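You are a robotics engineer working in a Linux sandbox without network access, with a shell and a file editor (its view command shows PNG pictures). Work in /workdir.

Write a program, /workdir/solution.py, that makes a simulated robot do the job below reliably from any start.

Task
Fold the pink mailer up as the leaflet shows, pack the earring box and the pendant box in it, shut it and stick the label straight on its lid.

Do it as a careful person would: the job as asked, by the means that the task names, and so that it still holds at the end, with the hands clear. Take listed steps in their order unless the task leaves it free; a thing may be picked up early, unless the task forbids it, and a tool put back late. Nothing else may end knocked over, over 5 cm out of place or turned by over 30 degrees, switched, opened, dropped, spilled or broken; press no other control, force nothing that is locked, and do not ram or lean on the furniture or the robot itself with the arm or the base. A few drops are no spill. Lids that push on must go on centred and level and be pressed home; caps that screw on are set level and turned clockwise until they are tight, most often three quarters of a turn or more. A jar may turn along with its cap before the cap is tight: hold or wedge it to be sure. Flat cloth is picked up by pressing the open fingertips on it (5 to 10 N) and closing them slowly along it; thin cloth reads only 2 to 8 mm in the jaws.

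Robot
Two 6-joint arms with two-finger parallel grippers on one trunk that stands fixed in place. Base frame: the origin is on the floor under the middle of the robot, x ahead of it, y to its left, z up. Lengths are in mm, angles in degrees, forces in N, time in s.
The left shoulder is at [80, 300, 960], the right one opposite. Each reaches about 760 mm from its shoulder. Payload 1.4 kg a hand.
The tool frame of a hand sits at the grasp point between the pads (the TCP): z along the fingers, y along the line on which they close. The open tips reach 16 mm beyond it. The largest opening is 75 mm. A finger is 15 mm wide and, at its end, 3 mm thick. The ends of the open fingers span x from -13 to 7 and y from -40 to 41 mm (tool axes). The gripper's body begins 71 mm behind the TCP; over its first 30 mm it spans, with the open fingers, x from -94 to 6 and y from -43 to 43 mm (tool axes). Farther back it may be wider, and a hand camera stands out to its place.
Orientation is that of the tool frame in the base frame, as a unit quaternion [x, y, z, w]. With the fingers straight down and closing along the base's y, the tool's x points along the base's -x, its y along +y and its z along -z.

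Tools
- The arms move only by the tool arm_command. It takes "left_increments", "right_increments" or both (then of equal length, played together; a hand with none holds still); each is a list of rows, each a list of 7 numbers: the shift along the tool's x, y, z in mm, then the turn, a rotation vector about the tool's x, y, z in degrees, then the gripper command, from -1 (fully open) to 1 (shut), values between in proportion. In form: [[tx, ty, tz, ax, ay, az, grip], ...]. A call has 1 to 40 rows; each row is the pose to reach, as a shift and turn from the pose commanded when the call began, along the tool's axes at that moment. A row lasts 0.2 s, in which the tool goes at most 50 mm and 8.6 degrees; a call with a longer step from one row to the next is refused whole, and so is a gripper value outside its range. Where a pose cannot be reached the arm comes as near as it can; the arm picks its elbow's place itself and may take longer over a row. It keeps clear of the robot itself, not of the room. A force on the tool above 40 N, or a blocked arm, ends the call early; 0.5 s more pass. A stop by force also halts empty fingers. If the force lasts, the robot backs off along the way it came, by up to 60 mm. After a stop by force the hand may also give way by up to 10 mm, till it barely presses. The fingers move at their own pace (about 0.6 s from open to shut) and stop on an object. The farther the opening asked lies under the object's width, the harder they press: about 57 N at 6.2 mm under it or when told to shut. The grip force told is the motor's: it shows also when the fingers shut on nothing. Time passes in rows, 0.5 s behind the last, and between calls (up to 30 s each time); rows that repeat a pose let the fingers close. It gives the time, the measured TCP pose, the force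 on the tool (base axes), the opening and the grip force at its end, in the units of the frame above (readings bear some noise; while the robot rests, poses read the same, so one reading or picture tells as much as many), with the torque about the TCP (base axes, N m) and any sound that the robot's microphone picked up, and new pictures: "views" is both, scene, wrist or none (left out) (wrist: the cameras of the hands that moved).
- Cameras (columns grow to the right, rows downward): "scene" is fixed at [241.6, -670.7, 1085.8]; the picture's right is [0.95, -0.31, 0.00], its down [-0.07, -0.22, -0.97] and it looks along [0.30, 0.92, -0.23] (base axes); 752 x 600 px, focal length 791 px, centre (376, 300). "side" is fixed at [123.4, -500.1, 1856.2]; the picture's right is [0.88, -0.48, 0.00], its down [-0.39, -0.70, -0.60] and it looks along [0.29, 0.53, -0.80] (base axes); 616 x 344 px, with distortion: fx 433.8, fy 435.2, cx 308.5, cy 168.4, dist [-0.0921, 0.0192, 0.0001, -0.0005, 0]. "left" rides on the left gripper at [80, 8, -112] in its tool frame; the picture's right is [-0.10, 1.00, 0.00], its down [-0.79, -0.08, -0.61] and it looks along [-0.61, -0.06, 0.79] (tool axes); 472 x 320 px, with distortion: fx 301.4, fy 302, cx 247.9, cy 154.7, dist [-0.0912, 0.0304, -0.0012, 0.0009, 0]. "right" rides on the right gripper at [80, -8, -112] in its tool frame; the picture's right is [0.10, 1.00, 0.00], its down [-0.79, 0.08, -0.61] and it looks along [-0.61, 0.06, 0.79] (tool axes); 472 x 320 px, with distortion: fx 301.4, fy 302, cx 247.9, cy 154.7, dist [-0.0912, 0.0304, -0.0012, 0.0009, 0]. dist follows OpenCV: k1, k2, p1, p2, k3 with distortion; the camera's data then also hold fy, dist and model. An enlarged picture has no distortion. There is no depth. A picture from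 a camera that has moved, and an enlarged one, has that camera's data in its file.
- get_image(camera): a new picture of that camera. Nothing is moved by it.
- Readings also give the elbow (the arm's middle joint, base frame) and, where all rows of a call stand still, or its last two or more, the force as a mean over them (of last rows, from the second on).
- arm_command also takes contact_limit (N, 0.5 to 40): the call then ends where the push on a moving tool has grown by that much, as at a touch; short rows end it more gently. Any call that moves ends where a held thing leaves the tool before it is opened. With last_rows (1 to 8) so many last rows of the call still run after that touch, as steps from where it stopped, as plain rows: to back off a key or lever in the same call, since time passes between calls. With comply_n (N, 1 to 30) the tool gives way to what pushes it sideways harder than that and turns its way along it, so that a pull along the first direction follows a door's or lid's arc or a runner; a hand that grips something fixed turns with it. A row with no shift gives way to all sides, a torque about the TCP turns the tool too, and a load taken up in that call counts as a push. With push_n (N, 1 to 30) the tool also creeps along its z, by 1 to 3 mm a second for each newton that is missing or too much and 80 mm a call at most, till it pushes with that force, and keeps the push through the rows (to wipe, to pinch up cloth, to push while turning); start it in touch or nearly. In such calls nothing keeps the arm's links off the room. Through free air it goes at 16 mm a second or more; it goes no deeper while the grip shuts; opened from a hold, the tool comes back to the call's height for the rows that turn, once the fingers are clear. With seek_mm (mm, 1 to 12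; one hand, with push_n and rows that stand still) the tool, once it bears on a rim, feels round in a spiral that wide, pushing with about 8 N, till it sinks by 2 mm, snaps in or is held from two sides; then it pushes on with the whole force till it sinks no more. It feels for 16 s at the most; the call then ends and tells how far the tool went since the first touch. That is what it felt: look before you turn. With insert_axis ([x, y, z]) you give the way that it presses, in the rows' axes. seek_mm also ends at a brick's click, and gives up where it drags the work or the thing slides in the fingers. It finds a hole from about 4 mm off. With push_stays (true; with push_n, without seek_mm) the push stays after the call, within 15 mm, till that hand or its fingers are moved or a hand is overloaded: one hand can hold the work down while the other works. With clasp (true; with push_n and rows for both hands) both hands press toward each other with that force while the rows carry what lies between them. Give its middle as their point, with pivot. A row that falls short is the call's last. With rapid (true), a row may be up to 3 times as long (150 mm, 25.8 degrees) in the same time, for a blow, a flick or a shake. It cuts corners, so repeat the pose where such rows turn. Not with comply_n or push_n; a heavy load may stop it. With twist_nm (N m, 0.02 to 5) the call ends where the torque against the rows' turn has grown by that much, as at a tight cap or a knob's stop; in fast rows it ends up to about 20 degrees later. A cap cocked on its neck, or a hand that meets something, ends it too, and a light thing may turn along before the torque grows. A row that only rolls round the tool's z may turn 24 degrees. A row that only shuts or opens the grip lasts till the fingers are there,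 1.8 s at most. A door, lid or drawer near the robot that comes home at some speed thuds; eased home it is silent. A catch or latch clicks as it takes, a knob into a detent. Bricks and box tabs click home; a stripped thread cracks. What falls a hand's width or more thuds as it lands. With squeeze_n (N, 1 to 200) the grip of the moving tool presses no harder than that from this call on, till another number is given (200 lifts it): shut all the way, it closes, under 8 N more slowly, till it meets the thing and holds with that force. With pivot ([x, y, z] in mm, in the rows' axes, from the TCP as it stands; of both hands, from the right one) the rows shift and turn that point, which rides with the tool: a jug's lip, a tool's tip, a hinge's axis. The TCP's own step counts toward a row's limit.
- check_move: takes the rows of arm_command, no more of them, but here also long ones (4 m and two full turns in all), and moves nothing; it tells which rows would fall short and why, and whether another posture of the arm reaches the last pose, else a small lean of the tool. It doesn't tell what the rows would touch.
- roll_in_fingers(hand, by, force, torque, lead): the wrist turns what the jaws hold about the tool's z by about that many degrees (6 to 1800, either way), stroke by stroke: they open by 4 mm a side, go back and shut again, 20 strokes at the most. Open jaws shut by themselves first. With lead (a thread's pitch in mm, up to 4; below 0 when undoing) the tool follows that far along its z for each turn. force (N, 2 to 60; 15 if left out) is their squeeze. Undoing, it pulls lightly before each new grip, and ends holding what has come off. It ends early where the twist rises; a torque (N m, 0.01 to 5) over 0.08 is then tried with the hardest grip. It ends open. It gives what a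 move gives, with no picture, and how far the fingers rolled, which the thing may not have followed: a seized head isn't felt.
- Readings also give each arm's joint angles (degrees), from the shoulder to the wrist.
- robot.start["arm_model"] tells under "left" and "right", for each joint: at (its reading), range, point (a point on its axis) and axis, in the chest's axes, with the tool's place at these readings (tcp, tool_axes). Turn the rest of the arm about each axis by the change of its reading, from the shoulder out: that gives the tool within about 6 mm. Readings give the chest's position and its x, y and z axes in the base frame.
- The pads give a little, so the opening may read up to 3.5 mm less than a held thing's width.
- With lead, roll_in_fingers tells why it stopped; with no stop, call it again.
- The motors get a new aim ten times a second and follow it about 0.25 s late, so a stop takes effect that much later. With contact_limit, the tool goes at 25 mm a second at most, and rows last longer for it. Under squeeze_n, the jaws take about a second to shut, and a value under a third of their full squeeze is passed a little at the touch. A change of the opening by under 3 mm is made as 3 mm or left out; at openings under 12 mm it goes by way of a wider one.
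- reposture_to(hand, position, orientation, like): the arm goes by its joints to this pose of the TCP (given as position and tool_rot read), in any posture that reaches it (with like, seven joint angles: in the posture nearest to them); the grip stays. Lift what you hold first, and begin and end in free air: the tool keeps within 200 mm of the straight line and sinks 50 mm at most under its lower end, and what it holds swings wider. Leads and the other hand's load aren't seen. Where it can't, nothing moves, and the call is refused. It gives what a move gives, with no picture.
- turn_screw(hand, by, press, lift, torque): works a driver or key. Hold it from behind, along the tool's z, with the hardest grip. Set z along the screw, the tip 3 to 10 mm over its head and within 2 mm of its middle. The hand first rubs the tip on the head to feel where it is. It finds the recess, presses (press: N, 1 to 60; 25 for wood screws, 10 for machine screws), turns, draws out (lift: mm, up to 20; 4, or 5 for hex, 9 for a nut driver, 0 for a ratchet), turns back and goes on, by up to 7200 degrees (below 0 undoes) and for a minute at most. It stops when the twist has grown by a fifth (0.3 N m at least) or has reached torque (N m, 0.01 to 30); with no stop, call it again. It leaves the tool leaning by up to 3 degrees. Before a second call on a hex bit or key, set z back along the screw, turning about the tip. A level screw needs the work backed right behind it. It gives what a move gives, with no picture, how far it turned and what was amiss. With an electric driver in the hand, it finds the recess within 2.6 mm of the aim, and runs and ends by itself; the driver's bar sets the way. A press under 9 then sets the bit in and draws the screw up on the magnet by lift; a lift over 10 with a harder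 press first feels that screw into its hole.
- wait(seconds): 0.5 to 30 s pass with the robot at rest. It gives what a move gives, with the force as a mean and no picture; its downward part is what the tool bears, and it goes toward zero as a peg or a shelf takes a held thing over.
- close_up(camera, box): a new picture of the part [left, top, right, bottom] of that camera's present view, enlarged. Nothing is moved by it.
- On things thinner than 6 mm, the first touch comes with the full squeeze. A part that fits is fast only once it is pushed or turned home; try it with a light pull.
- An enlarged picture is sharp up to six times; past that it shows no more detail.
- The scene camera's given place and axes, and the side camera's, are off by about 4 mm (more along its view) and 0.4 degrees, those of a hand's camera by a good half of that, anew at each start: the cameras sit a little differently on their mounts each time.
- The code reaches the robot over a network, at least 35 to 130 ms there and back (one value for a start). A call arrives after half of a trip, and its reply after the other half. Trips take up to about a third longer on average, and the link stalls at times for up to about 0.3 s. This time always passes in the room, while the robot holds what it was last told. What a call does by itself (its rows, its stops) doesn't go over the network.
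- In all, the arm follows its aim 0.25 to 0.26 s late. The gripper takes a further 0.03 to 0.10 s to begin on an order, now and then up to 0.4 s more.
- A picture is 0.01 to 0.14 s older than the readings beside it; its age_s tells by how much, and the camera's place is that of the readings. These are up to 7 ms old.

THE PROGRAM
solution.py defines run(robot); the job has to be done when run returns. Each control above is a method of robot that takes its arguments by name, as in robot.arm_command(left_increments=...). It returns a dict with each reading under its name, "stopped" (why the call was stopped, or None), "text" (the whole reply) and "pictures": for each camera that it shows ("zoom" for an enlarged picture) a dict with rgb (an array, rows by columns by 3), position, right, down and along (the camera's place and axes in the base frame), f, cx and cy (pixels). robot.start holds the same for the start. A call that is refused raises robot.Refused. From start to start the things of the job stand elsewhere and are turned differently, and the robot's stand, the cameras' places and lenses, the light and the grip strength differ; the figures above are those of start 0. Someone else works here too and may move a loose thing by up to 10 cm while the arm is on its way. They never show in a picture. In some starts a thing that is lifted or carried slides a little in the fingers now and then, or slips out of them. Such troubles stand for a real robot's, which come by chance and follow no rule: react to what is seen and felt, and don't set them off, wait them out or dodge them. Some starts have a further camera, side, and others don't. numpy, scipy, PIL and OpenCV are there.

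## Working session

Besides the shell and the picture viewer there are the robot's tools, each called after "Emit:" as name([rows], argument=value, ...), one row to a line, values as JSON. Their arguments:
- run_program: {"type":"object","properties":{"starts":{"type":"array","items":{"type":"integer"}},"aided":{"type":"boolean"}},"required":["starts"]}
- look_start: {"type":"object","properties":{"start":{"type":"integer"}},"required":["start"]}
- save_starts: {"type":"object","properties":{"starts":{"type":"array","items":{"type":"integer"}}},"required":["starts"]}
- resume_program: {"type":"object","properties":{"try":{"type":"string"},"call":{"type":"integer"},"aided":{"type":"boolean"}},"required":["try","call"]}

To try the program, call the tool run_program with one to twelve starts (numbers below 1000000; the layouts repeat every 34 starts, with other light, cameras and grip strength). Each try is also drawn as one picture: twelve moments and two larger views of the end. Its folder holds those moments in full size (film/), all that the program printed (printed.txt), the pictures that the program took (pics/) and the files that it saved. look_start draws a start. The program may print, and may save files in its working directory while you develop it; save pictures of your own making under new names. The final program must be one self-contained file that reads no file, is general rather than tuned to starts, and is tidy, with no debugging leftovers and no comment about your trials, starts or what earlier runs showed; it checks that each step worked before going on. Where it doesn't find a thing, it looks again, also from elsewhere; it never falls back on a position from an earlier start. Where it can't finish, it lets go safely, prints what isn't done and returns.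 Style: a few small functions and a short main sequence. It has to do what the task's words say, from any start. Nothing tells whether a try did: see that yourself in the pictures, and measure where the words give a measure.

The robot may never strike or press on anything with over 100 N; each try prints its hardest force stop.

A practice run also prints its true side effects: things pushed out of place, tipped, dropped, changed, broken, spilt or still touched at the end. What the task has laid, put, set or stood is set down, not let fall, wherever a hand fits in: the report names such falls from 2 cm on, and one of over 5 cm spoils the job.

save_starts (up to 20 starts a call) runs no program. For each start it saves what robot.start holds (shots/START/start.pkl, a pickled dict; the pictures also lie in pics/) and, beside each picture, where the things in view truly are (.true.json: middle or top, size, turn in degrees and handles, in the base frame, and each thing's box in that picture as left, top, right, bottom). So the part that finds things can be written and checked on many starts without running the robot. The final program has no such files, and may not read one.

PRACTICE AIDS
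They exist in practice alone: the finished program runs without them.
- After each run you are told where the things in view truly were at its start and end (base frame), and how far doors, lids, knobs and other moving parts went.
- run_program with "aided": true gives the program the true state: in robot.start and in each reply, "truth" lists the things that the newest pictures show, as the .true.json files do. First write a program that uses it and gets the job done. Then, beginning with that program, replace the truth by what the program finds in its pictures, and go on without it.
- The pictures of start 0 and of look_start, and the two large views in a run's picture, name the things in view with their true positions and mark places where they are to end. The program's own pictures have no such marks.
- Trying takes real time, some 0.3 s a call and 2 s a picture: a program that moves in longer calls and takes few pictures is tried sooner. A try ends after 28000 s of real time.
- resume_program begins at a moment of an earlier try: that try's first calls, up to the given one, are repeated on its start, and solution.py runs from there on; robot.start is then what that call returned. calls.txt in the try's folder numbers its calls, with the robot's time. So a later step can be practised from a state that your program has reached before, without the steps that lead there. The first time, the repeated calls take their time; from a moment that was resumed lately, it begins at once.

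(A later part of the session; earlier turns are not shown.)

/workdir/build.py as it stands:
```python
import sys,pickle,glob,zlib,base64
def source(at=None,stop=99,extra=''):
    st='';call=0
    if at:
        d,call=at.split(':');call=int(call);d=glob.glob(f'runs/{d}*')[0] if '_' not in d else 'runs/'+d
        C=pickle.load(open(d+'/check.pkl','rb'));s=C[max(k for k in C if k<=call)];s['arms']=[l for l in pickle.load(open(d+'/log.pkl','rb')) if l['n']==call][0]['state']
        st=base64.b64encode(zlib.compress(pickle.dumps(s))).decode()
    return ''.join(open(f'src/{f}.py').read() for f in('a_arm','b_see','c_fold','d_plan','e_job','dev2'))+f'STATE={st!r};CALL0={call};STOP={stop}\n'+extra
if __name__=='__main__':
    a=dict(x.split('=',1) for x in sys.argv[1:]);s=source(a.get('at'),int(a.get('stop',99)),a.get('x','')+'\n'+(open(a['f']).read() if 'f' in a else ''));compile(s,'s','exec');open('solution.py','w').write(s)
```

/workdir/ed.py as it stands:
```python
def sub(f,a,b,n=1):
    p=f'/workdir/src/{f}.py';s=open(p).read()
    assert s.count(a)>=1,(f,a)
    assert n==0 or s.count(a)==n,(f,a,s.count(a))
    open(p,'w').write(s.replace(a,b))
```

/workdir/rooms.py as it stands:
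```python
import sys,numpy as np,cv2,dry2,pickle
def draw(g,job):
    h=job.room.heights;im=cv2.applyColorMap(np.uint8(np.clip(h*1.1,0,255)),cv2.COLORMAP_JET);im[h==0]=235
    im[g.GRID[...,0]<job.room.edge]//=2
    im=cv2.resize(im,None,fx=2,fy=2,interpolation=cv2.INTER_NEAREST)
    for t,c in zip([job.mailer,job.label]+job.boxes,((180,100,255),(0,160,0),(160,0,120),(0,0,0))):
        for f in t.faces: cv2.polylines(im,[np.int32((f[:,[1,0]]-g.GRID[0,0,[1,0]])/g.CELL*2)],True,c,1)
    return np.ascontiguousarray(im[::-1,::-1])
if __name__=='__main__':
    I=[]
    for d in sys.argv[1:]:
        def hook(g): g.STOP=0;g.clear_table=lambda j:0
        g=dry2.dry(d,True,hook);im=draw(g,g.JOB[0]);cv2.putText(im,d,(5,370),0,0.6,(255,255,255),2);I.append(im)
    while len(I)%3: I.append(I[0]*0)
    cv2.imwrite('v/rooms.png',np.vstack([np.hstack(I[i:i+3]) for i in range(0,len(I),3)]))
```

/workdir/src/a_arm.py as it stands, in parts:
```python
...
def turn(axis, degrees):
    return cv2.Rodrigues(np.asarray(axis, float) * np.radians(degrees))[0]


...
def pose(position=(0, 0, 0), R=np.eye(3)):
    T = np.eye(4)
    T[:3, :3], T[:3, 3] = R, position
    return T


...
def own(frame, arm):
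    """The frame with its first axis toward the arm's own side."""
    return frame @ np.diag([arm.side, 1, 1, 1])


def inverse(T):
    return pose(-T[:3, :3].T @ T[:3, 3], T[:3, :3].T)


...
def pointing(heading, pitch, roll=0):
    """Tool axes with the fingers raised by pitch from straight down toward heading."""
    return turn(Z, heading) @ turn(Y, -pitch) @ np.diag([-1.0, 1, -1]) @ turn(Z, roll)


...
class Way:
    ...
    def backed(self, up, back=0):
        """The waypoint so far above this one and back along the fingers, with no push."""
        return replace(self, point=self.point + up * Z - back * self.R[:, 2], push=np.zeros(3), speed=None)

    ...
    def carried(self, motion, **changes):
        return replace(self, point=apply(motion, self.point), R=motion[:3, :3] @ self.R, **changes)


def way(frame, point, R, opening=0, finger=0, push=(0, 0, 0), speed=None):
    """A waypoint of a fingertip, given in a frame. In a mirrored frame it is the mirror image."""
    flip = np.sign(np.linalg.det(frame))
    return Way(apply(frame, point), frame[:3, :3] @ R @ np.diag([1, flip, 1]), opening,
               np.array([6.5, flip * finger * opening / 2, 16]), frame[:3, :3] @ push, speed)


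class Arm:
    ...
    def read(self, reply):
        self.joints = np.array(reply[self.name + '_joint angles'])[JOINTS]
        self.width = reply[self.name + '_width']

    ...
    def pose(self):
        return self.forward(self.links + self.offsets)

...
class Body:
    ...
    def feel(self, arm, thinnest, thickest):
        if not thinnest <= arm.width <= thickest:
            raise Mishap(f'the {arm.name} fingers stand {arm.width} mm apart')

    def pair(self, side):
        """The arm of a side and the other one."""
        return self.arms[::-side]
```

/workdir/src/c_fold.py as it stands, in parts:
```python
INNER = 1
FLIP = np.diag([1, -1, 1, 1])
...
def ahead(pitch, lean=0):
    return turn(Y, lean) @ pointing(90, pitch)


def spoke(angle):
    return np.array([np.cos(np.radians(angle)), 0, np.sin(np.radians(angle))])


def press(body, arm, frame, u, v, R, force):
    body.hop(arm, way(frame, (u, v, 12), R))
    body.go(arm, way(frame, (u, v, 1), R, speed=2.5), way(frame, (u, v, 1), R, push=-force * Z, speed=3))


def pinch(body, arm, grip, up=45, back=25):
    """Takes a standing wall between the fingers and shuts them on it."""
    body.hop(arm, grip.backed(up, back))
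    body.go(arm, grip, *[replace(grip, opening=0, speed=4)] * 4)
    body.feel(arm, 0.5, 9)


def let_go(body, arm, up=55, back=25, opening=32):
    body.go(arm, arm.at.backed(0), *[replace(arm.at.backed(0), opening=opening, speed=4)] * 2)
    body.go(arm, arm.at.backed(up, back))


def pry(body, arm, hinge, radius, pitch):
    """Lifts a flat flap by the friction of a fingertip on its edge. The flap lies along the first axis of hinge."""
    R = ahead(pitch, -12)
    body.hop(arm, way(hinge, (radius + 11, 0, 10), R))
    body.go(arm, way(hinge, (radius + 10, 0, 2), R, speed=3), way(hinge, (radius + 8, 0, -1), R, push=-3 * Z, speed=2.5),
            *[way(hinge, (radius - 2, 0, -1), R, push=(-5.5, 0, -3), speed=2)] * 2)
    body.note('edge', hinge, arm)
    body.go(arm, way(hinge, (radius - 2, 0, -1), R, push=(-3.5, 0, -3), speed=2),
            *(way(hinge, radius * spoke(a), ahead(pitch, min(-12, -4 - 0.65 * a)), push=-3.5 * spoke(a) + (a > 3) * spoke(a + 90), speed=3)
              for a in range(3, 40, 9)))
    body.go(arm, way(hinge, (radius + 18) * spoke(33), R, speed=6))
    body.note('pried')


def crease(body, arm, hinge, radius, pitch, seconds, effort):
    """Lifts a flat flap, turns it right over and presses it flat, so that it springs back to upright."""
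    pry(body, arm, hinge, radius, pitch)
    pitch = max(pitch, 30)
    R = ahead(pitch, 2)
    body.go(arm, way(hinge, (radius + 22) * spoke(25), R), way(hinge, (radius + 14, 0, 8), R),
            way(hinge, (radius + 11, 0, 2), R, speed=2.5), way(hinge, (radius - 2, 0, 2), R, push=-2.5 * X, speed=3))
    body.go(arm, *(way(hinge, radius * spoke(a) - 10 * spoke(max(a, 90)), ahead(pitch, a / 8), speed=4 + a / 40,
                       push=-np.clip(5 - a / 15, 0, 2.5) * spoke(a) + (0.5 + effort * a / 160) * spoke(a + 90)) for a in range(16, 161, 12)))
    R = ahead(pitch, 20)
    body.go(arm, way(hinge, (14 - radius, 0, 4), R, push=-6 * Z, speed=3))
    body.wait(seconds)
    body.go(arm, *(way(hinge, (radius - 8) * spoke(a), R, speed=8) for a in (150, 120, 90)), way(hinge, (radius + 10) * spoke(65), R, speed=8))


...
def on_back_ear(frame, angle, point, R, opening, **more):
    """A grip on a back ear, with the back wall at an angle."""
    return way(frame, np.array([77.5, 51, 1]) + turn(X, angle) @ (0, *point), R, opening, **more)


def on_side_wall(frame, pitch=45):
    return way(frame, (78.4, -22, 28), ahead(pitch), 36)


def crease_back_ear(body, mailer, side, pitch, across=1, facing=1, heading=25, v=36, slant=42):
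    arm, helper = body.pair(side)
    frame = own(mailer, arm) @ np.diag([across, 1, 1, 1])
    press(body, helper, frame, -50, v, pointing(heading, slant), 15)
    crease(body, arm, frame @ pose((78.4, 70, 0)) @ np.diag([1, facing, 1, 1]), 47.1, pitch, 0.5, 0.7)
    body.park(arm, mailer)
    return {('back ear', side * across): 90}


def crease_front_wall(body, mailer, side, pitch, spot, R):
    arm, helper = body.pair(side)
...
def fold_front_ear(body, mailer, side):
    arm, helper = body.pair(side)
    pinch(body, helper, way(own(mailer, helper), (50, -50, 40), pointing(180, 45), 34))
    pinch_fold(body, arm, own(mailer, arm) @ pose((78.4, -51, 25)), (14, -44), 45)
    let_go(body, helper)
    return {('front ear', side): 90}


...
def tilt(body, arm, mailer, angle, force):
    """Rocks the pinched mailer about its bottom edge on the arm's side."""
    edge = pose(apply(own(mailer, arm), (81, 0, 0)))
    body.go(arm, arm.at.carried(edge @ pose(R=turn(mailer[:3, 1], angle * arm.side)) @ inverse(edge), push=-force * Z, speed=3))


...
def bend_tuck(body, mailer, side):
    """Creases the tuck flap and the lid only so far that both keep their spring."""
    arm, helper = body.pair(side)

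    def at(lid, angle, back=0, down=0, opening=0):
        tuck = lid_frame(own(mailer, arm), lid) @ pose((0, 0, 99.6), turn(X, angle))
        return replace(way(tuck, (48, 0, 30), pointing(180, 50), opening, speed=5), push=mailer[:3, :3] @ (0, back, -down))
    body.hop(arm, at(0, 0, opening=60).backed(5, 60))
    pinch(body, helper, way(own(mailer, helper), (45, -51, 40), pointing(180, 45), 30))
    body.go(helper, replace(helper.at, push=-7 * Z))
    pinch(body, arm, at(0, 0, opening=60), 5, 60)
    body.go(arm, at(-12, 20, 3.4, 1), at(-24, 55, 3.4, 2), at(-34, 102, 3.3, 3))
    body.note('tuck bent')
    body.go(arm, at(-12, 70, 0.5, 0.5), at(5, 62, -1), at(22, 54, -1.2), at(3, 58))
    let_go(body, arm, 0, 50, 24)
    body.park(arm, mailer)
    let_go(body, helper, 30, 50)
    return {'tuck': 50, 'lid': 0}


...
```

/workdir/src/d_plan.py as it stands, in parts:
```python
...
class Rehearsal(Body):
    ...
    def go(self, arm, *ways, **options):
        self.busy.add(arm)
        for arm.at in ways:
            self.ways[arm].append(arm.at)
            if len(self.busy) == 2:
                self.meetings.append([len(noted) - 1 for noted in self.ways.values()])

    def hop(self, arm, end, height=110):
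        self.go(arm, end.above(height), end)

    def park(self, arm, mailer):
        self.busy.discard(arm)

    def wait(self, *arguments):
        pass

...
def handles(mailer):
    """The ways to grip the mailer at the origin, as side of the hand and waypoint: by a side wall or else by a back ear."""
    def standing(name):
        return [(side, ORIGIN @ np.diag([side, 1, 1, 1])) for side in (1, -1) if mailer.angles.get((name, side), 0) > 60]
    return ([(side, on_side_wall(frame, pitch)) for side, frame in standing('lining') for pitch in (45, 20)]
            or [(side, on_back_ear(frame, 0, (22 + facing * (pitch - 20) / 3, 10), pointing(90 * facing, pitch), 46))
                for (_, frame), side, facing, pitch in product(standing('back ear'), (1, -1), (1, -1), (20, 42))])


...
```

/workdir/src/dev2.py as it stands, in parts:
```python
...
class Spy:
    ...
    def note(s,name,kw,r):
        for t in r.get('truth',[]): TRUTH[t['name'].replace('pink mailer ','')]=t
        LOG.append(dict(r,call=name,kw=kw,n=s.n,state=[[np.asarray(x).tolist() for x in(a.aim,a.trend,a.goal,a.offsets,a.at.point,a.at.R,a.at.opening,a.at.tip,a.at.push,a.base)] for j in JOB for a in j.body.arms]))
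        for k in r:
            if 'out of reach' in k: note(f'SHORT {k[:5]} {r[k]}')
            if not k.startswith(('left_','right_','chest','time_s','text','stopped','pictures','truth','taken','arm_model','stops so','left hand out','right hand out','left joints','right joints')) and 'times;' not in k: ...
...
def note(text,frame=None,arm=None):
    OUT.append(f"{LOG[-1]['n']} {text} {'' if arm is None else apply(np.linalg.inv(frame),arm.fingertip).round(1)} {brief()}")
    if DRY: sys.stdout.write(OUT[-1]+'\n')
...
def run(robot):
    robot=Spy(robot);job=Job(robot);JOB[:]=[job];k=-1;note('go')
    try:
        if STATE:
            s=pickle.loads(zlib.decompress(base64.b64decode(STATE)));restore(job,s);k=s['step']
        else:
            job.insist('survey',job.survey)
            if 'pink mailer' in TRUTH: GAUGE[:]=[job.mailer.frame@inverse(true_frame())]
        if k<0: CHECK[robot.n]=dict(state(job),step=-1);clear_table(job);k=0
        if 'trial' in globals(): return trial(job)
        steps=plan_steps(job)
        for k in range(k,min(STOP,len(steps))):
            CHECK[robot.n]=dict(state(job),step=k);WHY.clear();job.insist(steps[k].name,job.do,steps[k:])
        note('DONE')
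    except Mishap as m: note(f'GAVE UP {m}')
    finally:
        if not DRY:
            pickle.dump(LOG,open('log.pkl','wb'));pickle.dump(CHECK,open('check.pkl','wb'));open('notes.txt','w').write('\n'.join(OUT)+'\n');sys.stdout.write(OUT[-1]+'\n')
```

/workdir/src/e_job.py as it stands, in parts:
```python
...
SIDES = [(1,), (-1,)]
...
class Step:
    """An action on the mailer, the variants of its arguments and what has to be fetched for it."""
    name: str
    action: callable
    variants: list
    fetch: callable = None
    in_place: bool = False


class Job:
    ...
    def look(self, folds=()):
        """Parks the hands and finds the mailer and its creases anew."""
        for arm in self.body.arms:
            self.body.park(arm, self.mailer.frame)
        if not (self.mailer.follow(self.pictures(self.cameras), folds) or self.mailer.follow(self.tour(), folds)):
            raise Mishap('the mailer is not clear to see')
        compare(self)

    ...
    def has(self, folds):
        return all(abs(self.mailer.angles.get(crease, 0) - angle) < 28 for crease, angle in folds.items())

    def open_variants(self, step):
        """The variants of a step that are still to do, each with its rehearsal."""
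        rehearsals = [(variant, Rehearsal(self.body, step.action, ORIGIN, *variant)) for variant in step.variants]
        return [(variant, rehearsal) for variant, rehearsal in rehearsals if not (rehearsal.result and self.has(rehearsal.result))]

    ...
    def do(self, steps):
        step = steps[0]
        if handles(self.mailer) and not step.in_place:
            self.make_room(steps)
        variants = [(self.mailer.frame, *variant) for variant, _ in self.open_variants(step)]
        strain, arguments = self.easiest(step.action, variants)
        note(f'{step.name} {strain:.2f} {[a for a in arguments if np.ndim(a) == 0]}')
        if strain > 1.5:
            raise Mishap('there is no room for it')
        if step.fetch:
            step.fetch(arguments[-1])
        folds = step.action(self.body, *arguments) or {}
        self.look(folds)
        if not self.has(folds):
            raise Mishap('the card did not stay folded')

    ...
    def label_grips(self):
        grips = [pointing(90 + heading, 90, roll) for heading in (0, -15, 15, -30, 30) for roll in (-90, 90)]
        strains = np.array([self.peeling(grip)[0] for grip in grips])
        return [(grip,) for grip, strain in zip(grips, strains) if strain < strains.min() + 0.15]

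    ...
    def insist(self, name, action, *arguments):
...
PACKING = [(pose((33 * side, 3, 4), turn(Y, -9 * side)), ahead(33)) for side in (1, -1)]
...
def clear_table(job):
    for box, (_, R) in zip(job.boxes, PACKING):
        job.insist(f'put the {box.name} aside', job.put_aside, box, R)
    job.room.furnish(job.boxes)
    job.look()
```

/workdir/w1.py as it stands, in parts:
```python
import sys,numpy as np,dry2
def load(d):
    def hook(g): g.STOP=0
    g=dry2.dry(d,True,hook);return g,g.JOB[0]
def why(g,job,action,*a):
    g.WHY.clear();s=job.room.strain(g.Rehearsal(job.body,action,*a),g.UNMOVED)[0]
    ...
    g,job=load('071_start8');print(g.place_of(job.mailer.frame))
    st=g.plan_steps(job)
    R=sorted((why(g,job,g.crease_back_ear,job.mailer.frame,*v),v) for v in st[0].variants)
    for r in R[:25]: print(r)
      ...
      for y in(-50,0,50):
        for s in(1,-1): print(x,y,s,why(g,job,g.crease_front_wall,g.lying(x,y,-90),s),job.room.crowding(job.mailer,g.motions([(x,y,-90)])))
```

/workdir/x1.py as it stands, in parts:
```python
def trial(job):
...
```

```bash
cd /workdir && cat >> ed.py <<'EOF'
import re
def fn(f,name,new):
    """replace a top-level def/class or method by name"""
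    p=f'/workdir/src/{f}.py';L=open(p).read().split('\n')
    i=[k for k,l in enumerate(L) if re.match(r'\s*(def|class) '+name+r'\b',l)];assert len(i)==1,(name,i);i=i[0]
    ind=len(L[i])-len(L[i].lstrip());j=i+1
    while j<len(L) and (not L[j].strip() or len(L[j])-len(L[j].lstrip())>ind): j+=1
    if new:
        while not L[j-1].strip(): j-=1
    L[i:j]=new.strip('\n').split('\n') if new else [];open(p,'w').write('\n'.join(L))
EOF
python - <<'EOF'
from ed import *
fn('c_fold','pry','''
def pry(body, arm, hinge, radius, pitch):
    """Lifts a flat flap by the friction of a fingertip on its edge and gets under it. The flap lies along the first axis of hinge."""
    R = ahead(pitch, -12)
    body.hop(arm, way(hinge, (radius + 10, 0, 10), R))
    body.go(arm, way(hinge, (radius + 9, 0, 2), R, speed=3), way(hinge, (radius + 8, 0, -1), R, push=-3 * Z, speed=2.5),
            *[way(hinge, (radius - 2, 0, -1), R, push=(-5.5, 0, -3), speed=2)] * 2)
    body.note('edge', hinge, arm)
    body.go(arm, way(hinge, (radius - 2, 0, -1), R, push=(-3.5, 0, -3), speed=2),
            *(way(hinge, radius * spoke(a), ahead(pitch, min(-12, -4 - 0.65 * a)), push=-3.5 * spoke(a) + (a > 3) * spoke(a + 90), speed=3)
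              for a in range(3, 40, 9)))
    body.note('pried', hinge, arm)
    body.go(arm, way(hinge, (radius + 18) * spoke(33), R, speed=6))
    R = ahead(pitch, 2)
    body.go(arm, way(hinge, (radius + 22) * spoke(25), R), way(hinge, (radius + 14, 0, 8), R),
            way(hinge, (radius + 11, 0, 2), R, speed=2.5), way(hinge, (radius - 2, 0, 2), R, push=-2.5 * X, speed=3))


def slip_under(body, arm, helper, hinge, under, width, angle, force):
    """Rocks the pinched mailer up about its edge that lies width behind a flap's hinge, so that a finger gets under the flap."""
    edge, held = hinge @ pose(-width * X), helper.at
    body.hop(arm, under.carried(pose(30 * hinge[:3, 0]), speed=None))
    body.go(helper, held.carried(edge @ pose(R=turn(Y, -angle)) @ inverse(edge), push=-force * Z, speed=3))
    body.go(arm, under)
    body.go(helper, replace(held, push=-9 * Z, speed=3))
    body.note('under', hinge, arm)
''')
fn('c_fold','crease','''
def crease(body, arm, hinge, radius, pitch, seconds, effort):
    """From under a flap, turns it right over and presses it flat, so that it springs back to upright."""
    body.go(arm, *(way(hinge, radius * spoke(a) - 10 * spoke(max(a, 90)), ahead(pitch, a / 8), speed=4 + a / 40,
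                       push=-np.clip(5 - a / 15, 0, 2.5) * spoke(a) + (0.5 + effort * a / 160) * spoke(a + 90)) for a in np.linspace(20, 160, 13)))
    R = ahead(pitch, 20)
    body.go(arm, way(hinge, (14 - radius, 0, 4), R, push=-6 * Z, speed=3))
    body.note('flat', hinge, arm)
    body.wait(seconds)
    body.go(arm, *(way(hinge, (radius - 8) * spoke(a), R, speed=8) for a in (150, 120, 90)), way(hinge, (radius + 10) * spoke(65), R, speed=8))
''')
fn('c_fold','crease_back_ear','''
def crease_back_ear(body, mailer, side, pitch, across, facing, heading, v, slant):
    arm, helper = body.pair(side)
    frame = own(mailer, arm) @ np.diag([across, 1, 1, 1])
    hinge = frame @ pose((78.4, 70, 0)) @ np.diag([1, facing, 1, 1])
    press(body, helper, frame, -50, v, pointing(heading, slant), 15)
    pry(body, arm, hinge, 47.1, pitch)
    crease(body, arm, hinge, 47.1, max(pitch, 30), 0.5, 0.7)
    body.park(arm, mailer)
    return {('back ear', side * across): 90}


def crease_other_back_ear(body, mailer, side):
    arm, helper = body.pair(side)
    hinge = own(mailer, arm) @ pose((78.4, 74, 0))
    pinch(body, helper, on_front_wall(own(mailer, helper)))
    slip_under(body, arm, helper, hinge, way(hinge, (38, 0, 6), ahead(35, 15), speed=6), 160, 8, 3)
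    crease(body, arm, hinge, 47.1, 35, 0.5, 0.7)
    body.park(arm, mailer)
    let_go(body, helper)
    return {('back ear', side): 90}
''')
fn('c_fold','crease_front_wall','''
def crease_front_wall(body, mailer, side):
    arm, helper = body.pair(side)
    hinge = own(mailer, arm) @ pose((40, -51, 0), turn(Z, -90)) @ FLIP
    pinch(body, helper, on_back_ear(own(mailer, helper), 0, (25, 12), ahead(26), 34))
    slip_under(body, arm, helper, hinge, way(hinge, (48, 0, 7), ahead(32, 15), speed=6), 314, 5.5, 0)
    crease(body, arm, hinge, 57.3, 32, 4, 2)
    body.park(arm, mailer)
    let_go(body, helper)
    return {'front': 92}
''')
sub('c_fold','''def on_side_wall(''','''def on_front_wall(frame):
    return way(frame, (50, -50, 40), pointing(180, 45), 34)


def on_side_wall(''')
sub('c_fold','way(own(mailer, helper), (50, -50, 40), pointing(180, 45), 34))','on_front_wall(own(mailer, helper)))')
sub('c_fold','way(own(mailer, helper), (45, -51, 40), pointing(180, 45), 30))','on_front_wall(own(mailer, helper)))')
fn('c_fold','tilt','')
sub('c_fold','''    arm, helper = body.pair(side)

    def at(u, z, lean, opening, speed=6, **more):
        return way(own(mailer, arm), (80.8 + u, 0, z), ahead(40, lean), opening, INNER, speed=speed, **more)
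    body.hop(arm, at(138, 8, 22, 0, None))
    tilt(body, helper, mailer, 8, 3)
    body.go(arm, at(108, 8, 22, 0))
    tilt(body, helper, mailer, -8, 9)
''','''    arm, helper = body.pair(side)
    hinge = own(mailer, arm) @ pose(80.8 * X)

    def at(u, z, lean, opening, speed=6, **more):
        return way(hinge, (u, 0, z), ahead(40, lean), opening, INNER, speed=speed, **more)
    slip_under(body, arm, helper, hinge, at(108, 8, 22, 0), 162, 8, 3)
''')
fn('e_job','plan_steps','''
def first_step():
    return Step('crease a back ear', crease_back_ear, [
        (side, pitch, across, facing, heading, *hold) for hold, pitch, heading, facing, across, side
        in product(((36, 42), (104, 49)), (22, 32, 42), (25, -20, 70, -65, 110, -110, -140), (1, -1), (1, -1), (1, -1))])


def plan_steps(job):
    flat_side = [(-1 if job.has({('back ear', 1): 90}) else 1,)]
    return [Step('stand the front wall up', crease_front_wall, flat_side),
            *[Step('fold a front ear in', fold_front_ear, [side]) for side in SIDES],
            Step('crease the other back ear', crease_other_back_ear, flat_side),
            Step('stand the back wall up and roll a side wall', raise_back_wall, SIDES[::-1]),
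            Step('roll the other side wall', roll_other_wall, SIDES, needs=all),
            *[Step(f'pack the {box.name}', put_box_in, [place], partial(job.fetch_box, box)) for box, place in zip(job.boxes, PACKING)],
            *[Step('fold a lid wing', fold_wing, [side]) for side in SIDES],
            Step('fold the tuck flap', bend_tuck, SIDES[::-1]),
            Step('shut the lid', shut_lid, SIDES),
            Step('stick the label on', stick_label, job.label_grips(), job.fetch_label, in_place=True)]
''')
sub('e_job','''    in_place: bool = False
''','''    in_place: bool = False
    needs: callable = any
''')
sub('e_job','''        return [(variant, rehearsal) for variant, rehearsal in rehearsals if not (rehearsal.result and self.has(rehearsal.result))]''',
'''        done = [bool(rehearsal.result) and self.has(rehearsal.result) for _, rehearsal in rehearsals]
        return [] if step.needs(done) else [pair for pair, is_done in zip(rehearsals, done) if not is_done]''')
sub('e_job','''        step = steps[0]
''','''        step = steps[0]
        if not self.open_variants(step):
            return
''')
sub('e_job','''    job.look()
''','''    job.look()
    job.insist('crease a back ear', job.do, [first_step()])
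''')
sub('dev2',"if k<0: CHECK","if k<0 and STOP>=0: CHECK")
sub('dev2',"if 'trial' in globals(): return trial(job)","if 'trial' in globals() or STOP<0: return STOP<0 or trial(job)")
EOF
sed -i 's/g.STOP=0/g.STOP=-1/' w1.py rooms.py
(timeout 500 python dry2.py 071_start9 071_start8 > /tmp/a.txt 2>&1 & timeout 500 python dry2.py 071_start29 071_start24 > /tmp/b.txt 2>&1; wait; cat /tmp/a.txt /tmp/b.txt); python - <<'EOF'
import pickle
p='runs/072_start9/check.pkl';C=pickle.load(open(p,'rb'));C[77]['step']=0;pickle.dump(C,open(p,'wb'))
EOF
python build.py at=072_start9:77
```

```text
0 go  
0 aside earring box here 0.63 grasp 0.00 best 0.07 [490 320 -30]  
0 crease a back ear 0.00 [1, 22, 1, 1, 25, 36, 42]  
3 room here 0.69 best 0.00 of 1111  
3 slide left [397.  17. -75.] [382.  17. -90.]  
3 DONE  
071_start9 edge 290.0 30s
TIGHT r:fetch_label/peel_label obst -9
0 go  
0 crease a back ear 0.17 [-1, 42, -1, 1, -140, 104, 49]  
1 room here 176.32 best 0.77 of 339  
1 slide left [ 508.  131. -155.] [433. 101. -90.]  
1 room here 0.77 best 0.77 of 345  
2 room here 2.33 best 0.00 of 686  
2 slide left [433. 101. -90.] [418. 131. -75.]  
3 room here 25.67 best 0.77 of 679  
3 slide left [418. 131. -75.] [418. -19. -70.]  
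3 room here 0.77 best 0.77 of 688  
3 room here 0.77 best 0.00 of 974  
3 slide left [418. -19. -70.] [568.  41. -90.]  
3 room here 50.19 best 0.00 of 1052  
3 slide left [568.  41. -90.] [343.  86. -85.]  
3 DONE  
071_start8 edge 240.0 29s
TIGHT r:fetch_label/peel_label obst -10
0 go  
0 aside pendant box here 24.39 grasp 0.00 best 0.11 [ 475  480 -150]  
0 aside earring box here 1.38 grasp 0.00 best 0.23 [435 420 -70]  
0 crease a back ear 0.00 [-1, 22, 1, 1, 25, 36, 42]  
3 room here 25.26 best 0.73 of 821  
3 slide right [483. 142. -84.] [423.  -8. -94.]  
3 room here 0.73 best 0.62 of 856  
3 room here 0.73 best 0.00 of 1155  
3 slide right [423.  -8. -94.] [453.  -8. -89.]  
3 room here 23.94 best 0.00 of 1034  
3 slide left [453.  -8. -89.] [483.  22. -69.]  
3 DONE  
071_start29 edge 395.0 36s
TIGHT l:fetch_box/pick_box obst 4
TIGHT l:make_room/slide/pinch card -8
TIGHT l:make_room/slide/let_go card -7
TIGHT r:fetch_label/peel_label obst -10
0 go  
0 aside pendant box here 1.14 grasp 0.00 best 0.08 [ 265  340 -150]  
0 aside earring box here 1.50 grasp 0.00 best 0.10 [525 340 -90]  
0 crease a back ear 0.00 [-1, 22, -1, -1, 25, 36, 42]  
1 room here 57.24 best 0.00 of 1004  
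1 slide left [481. -42.  42.] [376. -12. -33.]  
1 room here 14.68 best 0.00 of 1004  
1 slide right [376. -12. -33.] [ 376.  -12. -103.]  
3 room here 1.75 best 0.00 of 1090  
3 slide left [ 376.  -12. -103.] [421.  33. -83.]  
3 DONE  
071_start24 edge 185.0 27s
TIGHT l:clear_table/put_aside/pick_box obst 2
TIGHT l:clear_table/put_aside/set_box_down obst 4
TIGHT r:fetch_label/peel_label obst -10
```

```bash
cd /workdir && sed -i 's/for pitch in (45, 20)\]/for pitch in (45, 33)]/' src/d_plan.py && python build.py at=072_start9:77
```

```text
(no output)
```

Emit:
resume_program(try="072_start9", call=77, aided=true)

```text
start 9: the program ran to its end; ended at 402 s after 99 calls; force stops 0; side effects: none; picture: runs/077_start9/film.png
truly, at the start (base frame, mm): pink mailer middle [398.0, 17.0, 741.0], turned -76.0 degrees; earring box middle [448.0, 272.0, 749.0], turned 8.0 degrees; pink mailer inside top [402.0, 18.0, 742.0], turned -76.0 degrees; pendant box middle [369.0, 354.0, 749.0], turned 118.0 degrees; label middle [578.0, -217.0, 802.0], turned -81.0 degrees; black clay slug middle [435.0, -420.0, 747.0], turned -90.0 degrees; white clay slug middle [435.0, -485.0, 747.0], turned -90.0 degrees; pink mailer left inner wall middle [355.0, 183.0, 741.0], turned to -0.0 degrees (shut 90.0, open 0.0); pink mailer left front ear middle [297.0, 95.0, 741.0], turned to -0.0 degrees (shut 90.0, open 0.0); pink mailer left wall top middle [363.0, 154.0, 741.0], turned to -0.0 degrees (shut 90.0, open 0.0); pink mailer left outer wall middle [370.0, 124.0, 741.0], turned to -0.0 degrees (shut 90.0, open 0.0); purple clay slug middle [505.0, -425.0, 747.0], turned -90.0 degrees; pink clay slug middle [505.0, -490.0, 747.0], turned -90.0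 degrees; pink mailer left back ear middle [449.0, 134.0, 741.0], turned to 0.0 degrees (shut 90.0, open 0.0); pink mailer front wall middle [321.0, -3.0, 741.0], turned to 0.0 degrees (shut 90.0, open 0.0); daisy clay bead middle [435.0, 370.0, 748.0], turned -90.0 degrees
truly, at the end (base frame, mm): pink mailer middle [456.0, 15.0, 749.0], turned -80.0 degrees; earring box middle [508.0, 316.0, 749.0], turned -28.0 degrees; pink mailer inside top [461.0, 15.0, 750.0], turned -80.0 degrees; pendant box middle [369.0, 354.0, 749.0], turned 118.0 degrees; label middle [578.0, -217.0, 802.0], turned -81.0 degrees; pink mailer left inner wall middle [428.0, 184.0, 750.0], turned to -0.0 degrees (shut 90.0, open 0.0); pink mailer right front ear middle [397.0, -97.0, 762.0], turned to 0.0 degrees (shut 90.0, open 0.0); pink mailer left wall top middle [433.0, 154.0, 749.0], turned to -0.1 degrees (shut 90.0, open 0.0); daisy clay bead middle [435.0, 370.0, 748.0], turned -90.0 degrees; pink mailer left front ear middle [364.0, 101.0, 762.0], turned to -0.0 degrees (shut 90.0, open 0.0); pink mailer right inner wall middle [485.0, -155.0, 750.0], turned to -0.0 degrees (shut 90.0, open 0.0); pink mailer left outer wall middle [438.0, 123.0, 749.0], turned to 0.2 degrees (shut 90.0, open 0.0); pink mailer right wall top middle [480.0, -125.0, 750.0], turned to -0.0 degrees (shut 90.0, open 0.0); pink mailer right outer wall middle [475.0, -94.0, 750.0], turned to 0.5 degrees (shut 90.0, open 0.0); brass spacer bead middle [435.0, 430.0, 744.0], turned -90.0 degrees; black clay slug middle [435.0, -420.0, 747.0], turned -90.0 degrees
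truly, parts that move: pink mailer left inner wall turns from 90 (shut) to 0 (open) degrees: -0 at the start, -0 to -0 on the way, -0 at the end; pink mailer left front ear turns from 90 (shut) to 0 (open) degrees: -0 at the start, -0 to -0 on the way, -0 at the end; pink mailer left wall top turns from 90 (shut) to 0 (open) degrees: -0 at the start, -0.1 to -0 on the way, -0.1 at the end; pink mailer left outer wall turns from 90 (shut) to 0 (open) degrees: -0 at the start, -0 to 1.5 on the way, 0.2 at the end; pink mailer left back ear turns from 90 (shut) to 0 (open) degrees: 0 at the start, 0 to 0.9 on the way, 0.8 at the end; pink mailer front wall turns from 90 (shut) to 0 (open) degrees: 0 at the start, 0 to 7.9 on the way, 1 at the end; pink mailer right front ear turns from 90 (shut) to 0 (open) degrees: -0 at the start, -0 to -0 on the way, 0 at the end; pink mailer right inner wall turns from 90 (shut) to 0 (open) degrees: -0 at the start, -0 to -0 on the way, -0 at the end
176 GAVE UP stand the front wall up
```

```bash
cd /workdir && cat runs/077*/notes.txt
```

```text
77 go  
77 stand the front wall up 0.03 [-1]  M397,16,-74
83 under [55.4  2.5  4.5] B8 rBE93
85 flat [  4.4 -17.4  -0.6] F7 B13 rBE89 M440,29,-83
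95 fit pink 475 39  F0 B5 M409,15,-75
95 err [-0.3  0.7 -0.9] F~16/0  
95 stand the front wall up: the card did not stay folded  
104 fit pink 484 44  
104 err [-0.6  0.2 -1. ] F~15/0  
104 stand the front wall up 0.03 [-1]  
110 under [53.7  1.8  6.9] B14 M413,15,-77
112 flat [  3.3 -16.4  -0.2] F7 B17 M453,26,-85
122 fit pink 476 52  F1 B6 rBE92 M420,17,-77
122 err [-0.1  1.7 -0.4] F~14/1  
122 stand the front wall up: the card did not stay folded  
131 fit pink 483 56  
131 err [ 0.9  0.1 -0.5] F~13/1  
131 stand the front wall up 0.03 [-1]  
137 under [54.   0.6  6.3] B16 M424,15,-78
139 flat [  1.4 -15.8   0. ] F7 B19 M466,24,-87
149 fit pink 528 68  F1 B8 M436,14,-78
149 err [-0.3  1.1 -0.6] F~14/1 B~0/8  
149 stand the front wall up: the card did not stay folded  
158 fit pink 537 62  
158 err [-0.1 -0.2 -0.6] F~16/1 B~0/8  
158 stand the front wall up 0.00 [-1]  
164 under [53.3  3.6  5.9] B17 M440,13,-79
166 flat [  3.1 -16.7  -0.9] F6 B20 M481,24,-88
176 fit pink 514 91  F1 B9 M454,16,-79
176 err [ 0.4  1.6 -0.7] B~0/9  
176 stand the front wall up: the card did not stay folded  
176 GAVE UP stand the front wall up  
```

```bash
cd /workdir && python - <<'EOF'
from ed import *
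fn('c_fold','slip_under','''
def rock(body, arm, hinge, width, angle, force):
    """Rocks the pinched mailer about its edge that lies width behind a hinge."""
    edge = hinge @ pose(-width * X)
    body.go(arm, arm.at.carried(edge @ pose(R=turn(Y, -angle)) @ inverse(edge), push=-force * Z, speed=3))


def slip_under(body, arm, helper, hinge, under):
    """Gets a finger under a flat side flap, while the other hand rocks the mailer up and then holds it down."""
    body.hop(arm, under.carried(pose(30 * hinge[:3, 0]), speed=None))
    rock(body, helper, hinge, 162, 8, 3)
    body.go(arm, under)
    rock(body, helper, hinge, 162, -8, 9)
    body.note('under', hinge, arm)
''')
sub('c_fold',', speed=6), 160, 8, 3)',', speed=6))')
sub('c_fold','at(108, 8, 22, 0), 162, 8, 3)','at(108, 8, 22, 0))')
fn('c_fold','crease_front_wall','''
def crease_front_wall(body, mailer, side):
    """The other hand lifts the blank by its standing ear and lays its front edge on the finger."""
    arm, helper = body.pair(side)
    hinge = own(mailer, arm) @ pose((52, -51, 0), turn(Z, -90)) @ FLIP
    pinch(body, helper, on_back_ear(own(mailer, helper), 0, (25, 12), ahead(26), 34))
    body.hop(arm, way(hinge, (72, 0, 8), ahead(38, 30)))
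    rock(body, helper, hinge, 314, 7.5, 0)
    body.go(arm, way(hinge, (45, 0, 7), ahead(38, 30), speed=6))
    rock(body, helper, hinge, 314, -5, 0)
    body.note('laid', hinge, arm)
    let_go(body, helper)
    press(body, helper, own(mailer, helper), 5, 32, pointing(172, 46), 15)
    body.note('under', hinge, arm)
    crease(body, arm, hinge, 57.3, 42, 4, 2)
    body.park(arm, mailer)
    return {'front': 92}
''')
EOF
python build.py at=072_start9:77
```

```text
(no output)
```

Emit:
resume_program(try="072_start9", call=77, aided=true)

```text
start 9: the program ran to its end; ended at 487 s after 119 calls; force stops 0; side effects: none; picture: runs/078_start9/film.png
truly, at the start (base frame, mm): pink mailer middle [398.0, 17.0, 741.0], turned -76.0 degrees; earring box middle [448.0, 272.0, 749.0], turned 8.0 degrees; pink mailer inside top [402.0, 18.0, 742.0], turned -76.0 degrees; pendant box middle [369.0, 354.0, 749.0], turned 118.0 degrees; label middle [578.0, -217.0, 802.0], turned -81.0 degrees; black clay slug middle [435.0, -420.0, 747.0], turned -90.0 degrees; white clay slug middle [435.0, -485.0, 747.0], turned -90.0 degrees; pink mailer left inner wall middle [355.0, 183.0, 741.0], turned to -0.0 degrees (shut 90.0, open 0.0); pink mailer left front ear middle [297.0, 95.0, 741.0], turned to -0.0 degrees (shut 90.0, open 0.0); pink mailer left wall top middle [363.0, 154.0, 741.0], turned to -0.0 degrees (shut 90.0, open 0.0); pink mailer left outer wall middle [370.0, 124.0, 741.0], turned to -0.0 degrees (shut 90.0, open 0.0); purple clay slug middle [505.0, -425.0, 747.0], turned -90.0 degrees; pink clay slug middle [505.0, -490.0, 747.0], turned -90.0 degrees; pink mailer left back ear middle [449.0, 134.0, 741.0], turned to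 0.0 degrees (shut 90.0, open 0.0); pink mailer front wall middle [321.0, -3.0, 741.0], turned to 0.0 degrees (shut 90.0, open 0.0); daisy clay bead middle [435.0, 370.0, 748.0], turned -90.0 degrees
truly, at the end (base frame, mm): pink mailer middle [456.0, 11.0, 741.0], turned -93.0 degrees; earring box middle [508.0, 316.0, 749.0], turned -28.0 degrees; pink mailer inside top [460.0, 11.0, 742.0], turned -93.0 degrees; pendant box middle [369.0, 354.0, 749.0], turned 118.0 degrees; label middle [578.0, -217.0, 802.0], turned -81.0 degrees; pink mailer right inner wall middle [447.0, -161.0, 742.0], turned to 0.3 degrees (shut 90.0, open 0.0); pink mailer left inner wall middle [465.0, 183.0, 741.0], turned to 0.2 degrees (shut 90.0, open 0.0); daisy clay bead middle [435.0, 370.0, 748.0], turned -90.0 degrees; pink mailer right wall top middle [449.0, -130.0, 741.0], turned to 0.4 degrees (shut 90.0, open 0.0); pink mailer left front ear middle [383.0, 116.0, 742.0], turned to -0.0 degrees (shut 90.0, open 0.0); pink mailer left wall top middle [464.0, 152.0, 741.0], turned to 0.3 degrees (shut 90.0, open 0.0); pink mailer right front ear middle [373.0, -85.0, 742.0], turned to 0.1 degrees (shut 90.0, open 0.0); pink mailer right outer wall middle [450.0, -99.0, 741.0], turned to 0.2 degrees (shut 90.0, open 0.0); pink mailer left outer wall middle [462.0, 121.0, 741.0], turned to 0.0 degrees (shut 90.0, open 0.0); brass spacer bead middle [435.0, 430.0, 744.0], turned -90.0 degrees; black clay slug middle [435.0, -420.0, 747.0], turned -90.0 degrees
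truly, parts that move: pink mailer left inner wall turns from 90 (shut) to 0 (open) degrees: -0 at the start, -0 to 0.3 on the way, 0.2 at the end; pink mailer left front ear turns from 90 (shut) to 0 (open) degrees: -0 at the start, -0 to -0 on the way, -0 at the end; pink mailer left wall top turns from 90 (shut) to 0 (open) degrees: -0 at the start, -0 to 0.5 on the way, 0.3 at the end; pink mailer left outer wall turns from 90 (shut) to 0 (open) degrees: -0 at the start, -0.8 to 0.9 on the way, 0 at the end; pink mailer left back ear turns from 90 (shut) to 0 (open) degrees: 0 at the start, 0 to 0.2 on the way, 0.2 at the end; pink mailer front wall turns from 90 (shut) to 0 (open) degrees: 0 at the start, 0 to 1.6 on the way, 1.1 at the end; pink mailer right front ear turns from 90 (shut) to 0 (open) degrees: -0 at the start, -0 to 0.1 on the way, 0.1 at the end; pink mailer right inner wall turns from 90 (shut) to 0 (open) degrees: -0 at the start, -0 to 0.3 on the way, 0.3 at the end
196 GAVE UP stand the front wall up
```

```bash
cd /workdir && cat runs/078*/notes.txt
```

```text
77 go  
77 room here 2.59 best 0.09 of 602  M397,16,-74
77 slide right [397.  16. -75.] [412.   1. -85.]  
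89 fit pink 518 38  rBE88 M412,8,-84
89 err [-0.3 -0.1 -0.8]   
89 stand the front wall up 0.12 [-1]  
95 laid [47.5  1.1  4.9] B5 rBE94 rW3 M415,9,-86
99 under [46.4  1.8  4.8] B0 M423,10,-86
101 flat [-36.  -10.7   1.2] 
109 fit pink 526 42  
109 err [ 0.4  0.8 -0.8]   
109 stand the front wall up: the card did not stay folded  
118 fit pink 517 42  
118 err [ 1.  -0.2 -0.8]   
118 stand the front wall up 0.09 [-1]  
124 laid [49.8  2.2  2.5] B5 M429,11,-87
128 under [47.6  1.7  3.1] B0 M433,11,-88
130 flat [-36.5 -10.3   1.1] 
138 fit pink 525 42  
138 err [ 0.6  1.  -0.2]   
138 stand the front wall up: the card did not stay folded  
147 fit pink 519 45  
147 err [ 0.7  0.3 -0.2]   
147 stand the front wall up 0.09 [-1]  
153 laid [48.8  2.3  4.4] B5 Lid3 M436,11,-89
157 under [46.8  2.1  4.7] B0 Lid0 M444,11,-90
159 flat [-36.9  -9.4   1.4] 
167 fit pink 521 43  
167 err [-0.1  1.  -0.3]   
167 stand the front wall up: the card did not stay folded  
176 fit pink 521 49  
176 err [ 0.8 -0.3 -0.3]   
176 stand the front wall up 0.09 [-1]  
182 laid [47.9  1.8  5.5] B5
186 under [45.9  2.5  6.1] B0 M454,12,-92
188 flat [-36.4 -10.9   1.6] 
196 fit pink 534 31  
196 err [-0.1  0.9 -0.5]   
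196 stand the front wall up: the card did not stay folded  
196 GAVE UP stand the front wall up  
```

```bash
cd /workdir && python - <<'EOF'
from ed import *
fn('c_fold','rock','')
fn('c_fold','slip_under','''
def slip_under(body, arm, helper, hinge, under, width=162, angle=8, force=3):
    """Gets a finger under a flat flap: the other hand rocks the mailer up about its edge, width behind the hinge, and down again."""
    edge, held = hinge @ pose(-width * X), helper.at
    body.hop(arm, under.carried(pose(30 * hinge[:3, 0]), speed=None))
    body.go(helper, held.carried(edge @ pose(R=turn(Y, -angle)) @ inverse(edge), push=-force * Z, speed=3))
    body.go(arm, under)
    body.go(helper, replace(held, push=-9 * Z, speed=3))
    body.note('under', hinge, arm)
''')
fn('c_fold','crease_front_wall','''
def crease_front_wall(body, mailer, side):
    """The other hand holds the standing back ear so low and so far forward that its fingertips also keep the floor down."""
    arm, helper = body.pair(side)
    hinge = own(mailer, arm) @ pose((30, -51, 0), turn(Z, -90)) @ FLIP
    grip = way(own(mailer, helper), (77.5, 40, 1), ahead(15), 26, push=-3 * Z, speed=2.5)
    body.hop(helper, grip.backed(10))
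    body.go(helper, grip, *[replace(grip, opening=0)] * 4)
    body.note('held %.1f' % helper.width, own(mailer, helper), helper)
    body.feel(helper, 0.5, 9)
    slip_under(body, arm, helper, hinge, way(hinge, (48, 0, 7), ahead(32, 15), speed=6), 314, 6, 0)
    crease(body, arm, hinge, 57.3, 32, 4, 2)
    body.park(arm, mailer)
    let_go(body, helper)
    return {'front': 92}
''')
EOF
python build.py at=072_start9:77 x="TRIES=2"
```

```text
(no output)
```

Emit:
resume_program(try="072_start9", call=77, aided=true)

```text
start 9: the program ran to its end; ended at 489 s after 138 calls; force stops 0; side effects: mailer is still touched; mailer right side is still touched; mailer right roll is still touched; picture: runs/079_start9/film.png
truly, at the start (base frame, mm): pink mailer middle [398.0, 17.0, 741.0], turned -76.0 degrees; earring box middle [448.0, 272.0, 749.0], turned 8.0 degrees; pink mailer inside top [402.0, 18.0, 742.0], turned -76.0 degrees; pendant box middle [369.0, 354.0, 749.0], turned 118.0 degrees; label middle [578.0, -217.0, 802.0], turned -81.0 degrees; black clay slug middle [435.0, -420.0, 747.0], turned -90.0 degrees; white clay slug middle [435.0, -485.0, 747.0], turned -90.0 degrees; pink mailer left inner wall middle [355.0, 183.0, 741.0], turned to -0.0 degrees (shut 90.0, open 0.0); pink mailer left front ear middle [297.0, 95.0, 741.0], turned to -0.0 degrees (shut 90.0, open 0.0); pink mailer left wall top middle [363.0, 154.0, 741.0], turned to -0.0 degrees (shut 90.0, open 0.0); pink mailer left outer wall middle [370.0, 124.0, 741.0], turned to -0.0 degrees (shut 90.0, open 0.0); purple clay slug middle [505.0, -425.0, 747.0], turned -90.0 degrees; pink clay slug middle [505.0, -490.0, 747.0], turned -90.0 degrees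; pink mailer left back ear middle [449.0, 134.0, 741.0], turned to 0.0 degrees (shut 90.0, open 0.0); pink mailer front wall middle [321.0, -3.0, 741.0], turned to 0.0 degrees (shut 90.0, open 0.0); daisy clay bead middle [435.0, 370.0, 748.0], turned -90.0 degrees
truly, at the end (base frame, mm): pink mailer middle [217.0, 138.0, 802.0], turned -123.0 degrees; earring box middle [508.0, 316.0, 749.0], turned -28.0 degrees; pink mailer inside top [220.0, 135.0, 801.0], turned -123.0 degrees; pendant box middle [369.0, 354.0, 749.0], turned 118.0 degrees; label middle [578.0, -217.0, 802.0], turned -81.0 degrees; pink mailer right front ear middle [183.0, 99.0, 874.0], turned to 90.4 degrees (shut 90.0, open 0.0); pink mailer front wall middle [210.0, 173.0, 850.0], turned to 87.2 degrees (shut 90.0, open 0.0); pink mailer right back ear middle [231.0, 45.0, 836.0], turned to 92.4 degrees (shut 90.0, open 0.0); pink mailer right outer wall middle [164.0, 56.0, 853.0], turned to 0.9 degrees (shut 90.0, open 0.0); pink mailer left front ear middle [259.0, 216.0, 802.0], turned to 89.4 degrees (shut 90.0, open 0.0); pink mailer right wall top middle [149.0, 33.0, 868.0], turned to 0.8 degrees (shut 90.0, open 0.0); pink mailer left inner wall middle [307.0, 208.0, 802.0], turned to 72.2 degrees (shut 90.0, open 0.0); pink mailer right lid wing middle [293.0, -13.0, 842.0], turned to 1.0 degrees (shut 90.0, open 0.0); pink mailer back wall middle [269.0, 91.0, 781.0], turned to 50.1 degrees (shut 90.0, open 0.0); pink mailer right inner wall middle [136.0, 10.0, 883.0], turned to 0.9 degrees (shut 90.0, open 0.0); pink mailer left outer wall middle [280.0, 212.0, 771.0], turned to 48.8 degrees (shut 90.0, open 0.0)
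truly, parts that move: pink mailer left inner wall turns from 90 (shut) to 0 (open) degrees: -0 at the start, -0 to 128 on the way, 72.2 at the end; pink mailer left front ear turns from 90 (shut) to 0 (open) degrees: -0 at the start, -78 to 172.1 on the way, 89.4 at the end; pink mailer left wall top turns from 90 (shut) to 0 (open) degrees: -0 at the start, -0 to 54.9 on the way, 29.7 at the end; pink mailer left outer wall turns from 90 (shut) to 0 (open) degrees: -0 at the start, -2.6 to 90.4 on the way, 48.8 at the end; pink mailer left back ear turns from 90 (shut) to 0 (open) degrees: 0 at the start, -3.6 to 172 on the way, 77.4 at the end; pink mailer front wall turns from 90 (shut) to 0 (open) degrees: 0 at the start, 0 to 163.7 on the way, 87.2 at the end; pink mailer right front ear turns from 90 (shut) to 0 (open) degrees: -0 at the start, -78 to 172.1 on the way, 90.4 at the end; pink mailer right inner wall turns from 90 (shut) to 0 (open) degrees: -0 at the start, -0 to 1.1 on the way, 0.9 at the end
215 GAVE UP stand the back wall up and roll a side wall
```

```bash
cd /workdir && cat runs/079*/notes.txt
```

```text
77 go  
77 stand the front wall up 0.03 [-1]  M397,16,-74
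79 held 0.8 [76.8 39.3  2.4] rBE90
83 under [53.5 -1.5  4.7] F5 rBE96 rO5 rW3 M402,17,-76
85 flat [-45.9  -0.1  13.9] F159 lFE-56 rFE-56 rBE91 rO0 M405,21,-79
95 fit pink 538 63  F95 lFE-42 rFE-42
95 err [-0.3  1.1 -0.2] F~85/95 lFE~0/-42 rFE~0/-42 rBE~99/91  
95 fold a front ear in 0.00 [1]  
100 flat 5.2  F90 rFE172 M408,22,-77
109 fit pink 522 36  rFE91
109 err [-0.2  0.4 -0.3] lFE~0/-42 rFE~99/91  
109 fold a front ear in 0.00 [-1]  
114 flat 5.0  lFE172 M412,22,-77
123 fit pink 522 12  lFE91
123 err [ 0.   0.4 -0.8] lFE~110/91 rFE~101/91  
123 crease the other back ear 0.00 [-1]  
129 under [43.5  1.3  3.5] lBE20 M416,21,-77
131 flat [-33.3  -4.4   5.4] lBE172
141 fit pink 534 5  lBE95
141 err [-0.2  0.6 -0.3] lFE~112/91 rFE~101/91  
141 room here 0.82 best 0.00 of 747  
141 slide right [416.  20. -79.] [416.   5. -84.]  
153 fit pink 538 25  rBE88 M416,12,-83
153 err [ 0.9  0.1 -0.1] lFE~109/91 rFE~105/91  
153 stand the back wall up and roll a side wall 0.00 [-1]  
156 back up  B46 lBE90 M412,11,-84
162 back up  B91 rBE91 M410,13,-81
166 under [113.2   3.9   9. ] lO11 lT7 lI6 M414,10,-81
167 roll  lO90 lT16 lI93 lW-3
171 pinched 8.9  B55 lT41 lI128 M428,-6,-81
180 fit pink 89 437  B60 lT54 M281,193,-121
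180 fit pink 371 584  
193 fit pink 935 1231  F87 B64 lI125 M206,75,-99
193 fit pink 852 1166  
193 stand the back wall up and roll a side wall: the mailer is not clear to see  
194 unreachable left [242. 150. 983.] [30. 13. 90. 86. 86. 20.] -1  B60 lBE87 lO86 lT33 lI93 M172,110,-120
202 fit pink 390 517  B50 lBE77 lO49 lT30 lI72 M213,138,-123
202 fit pink 420 337  
215 fit pink 646 397  lW2
215 fit pink 722 479  
215 stand the back wall up and roll a side wall: the mailer is not clear to see  
215 GAVE UP stand the back wall up and roll a side wall  
```

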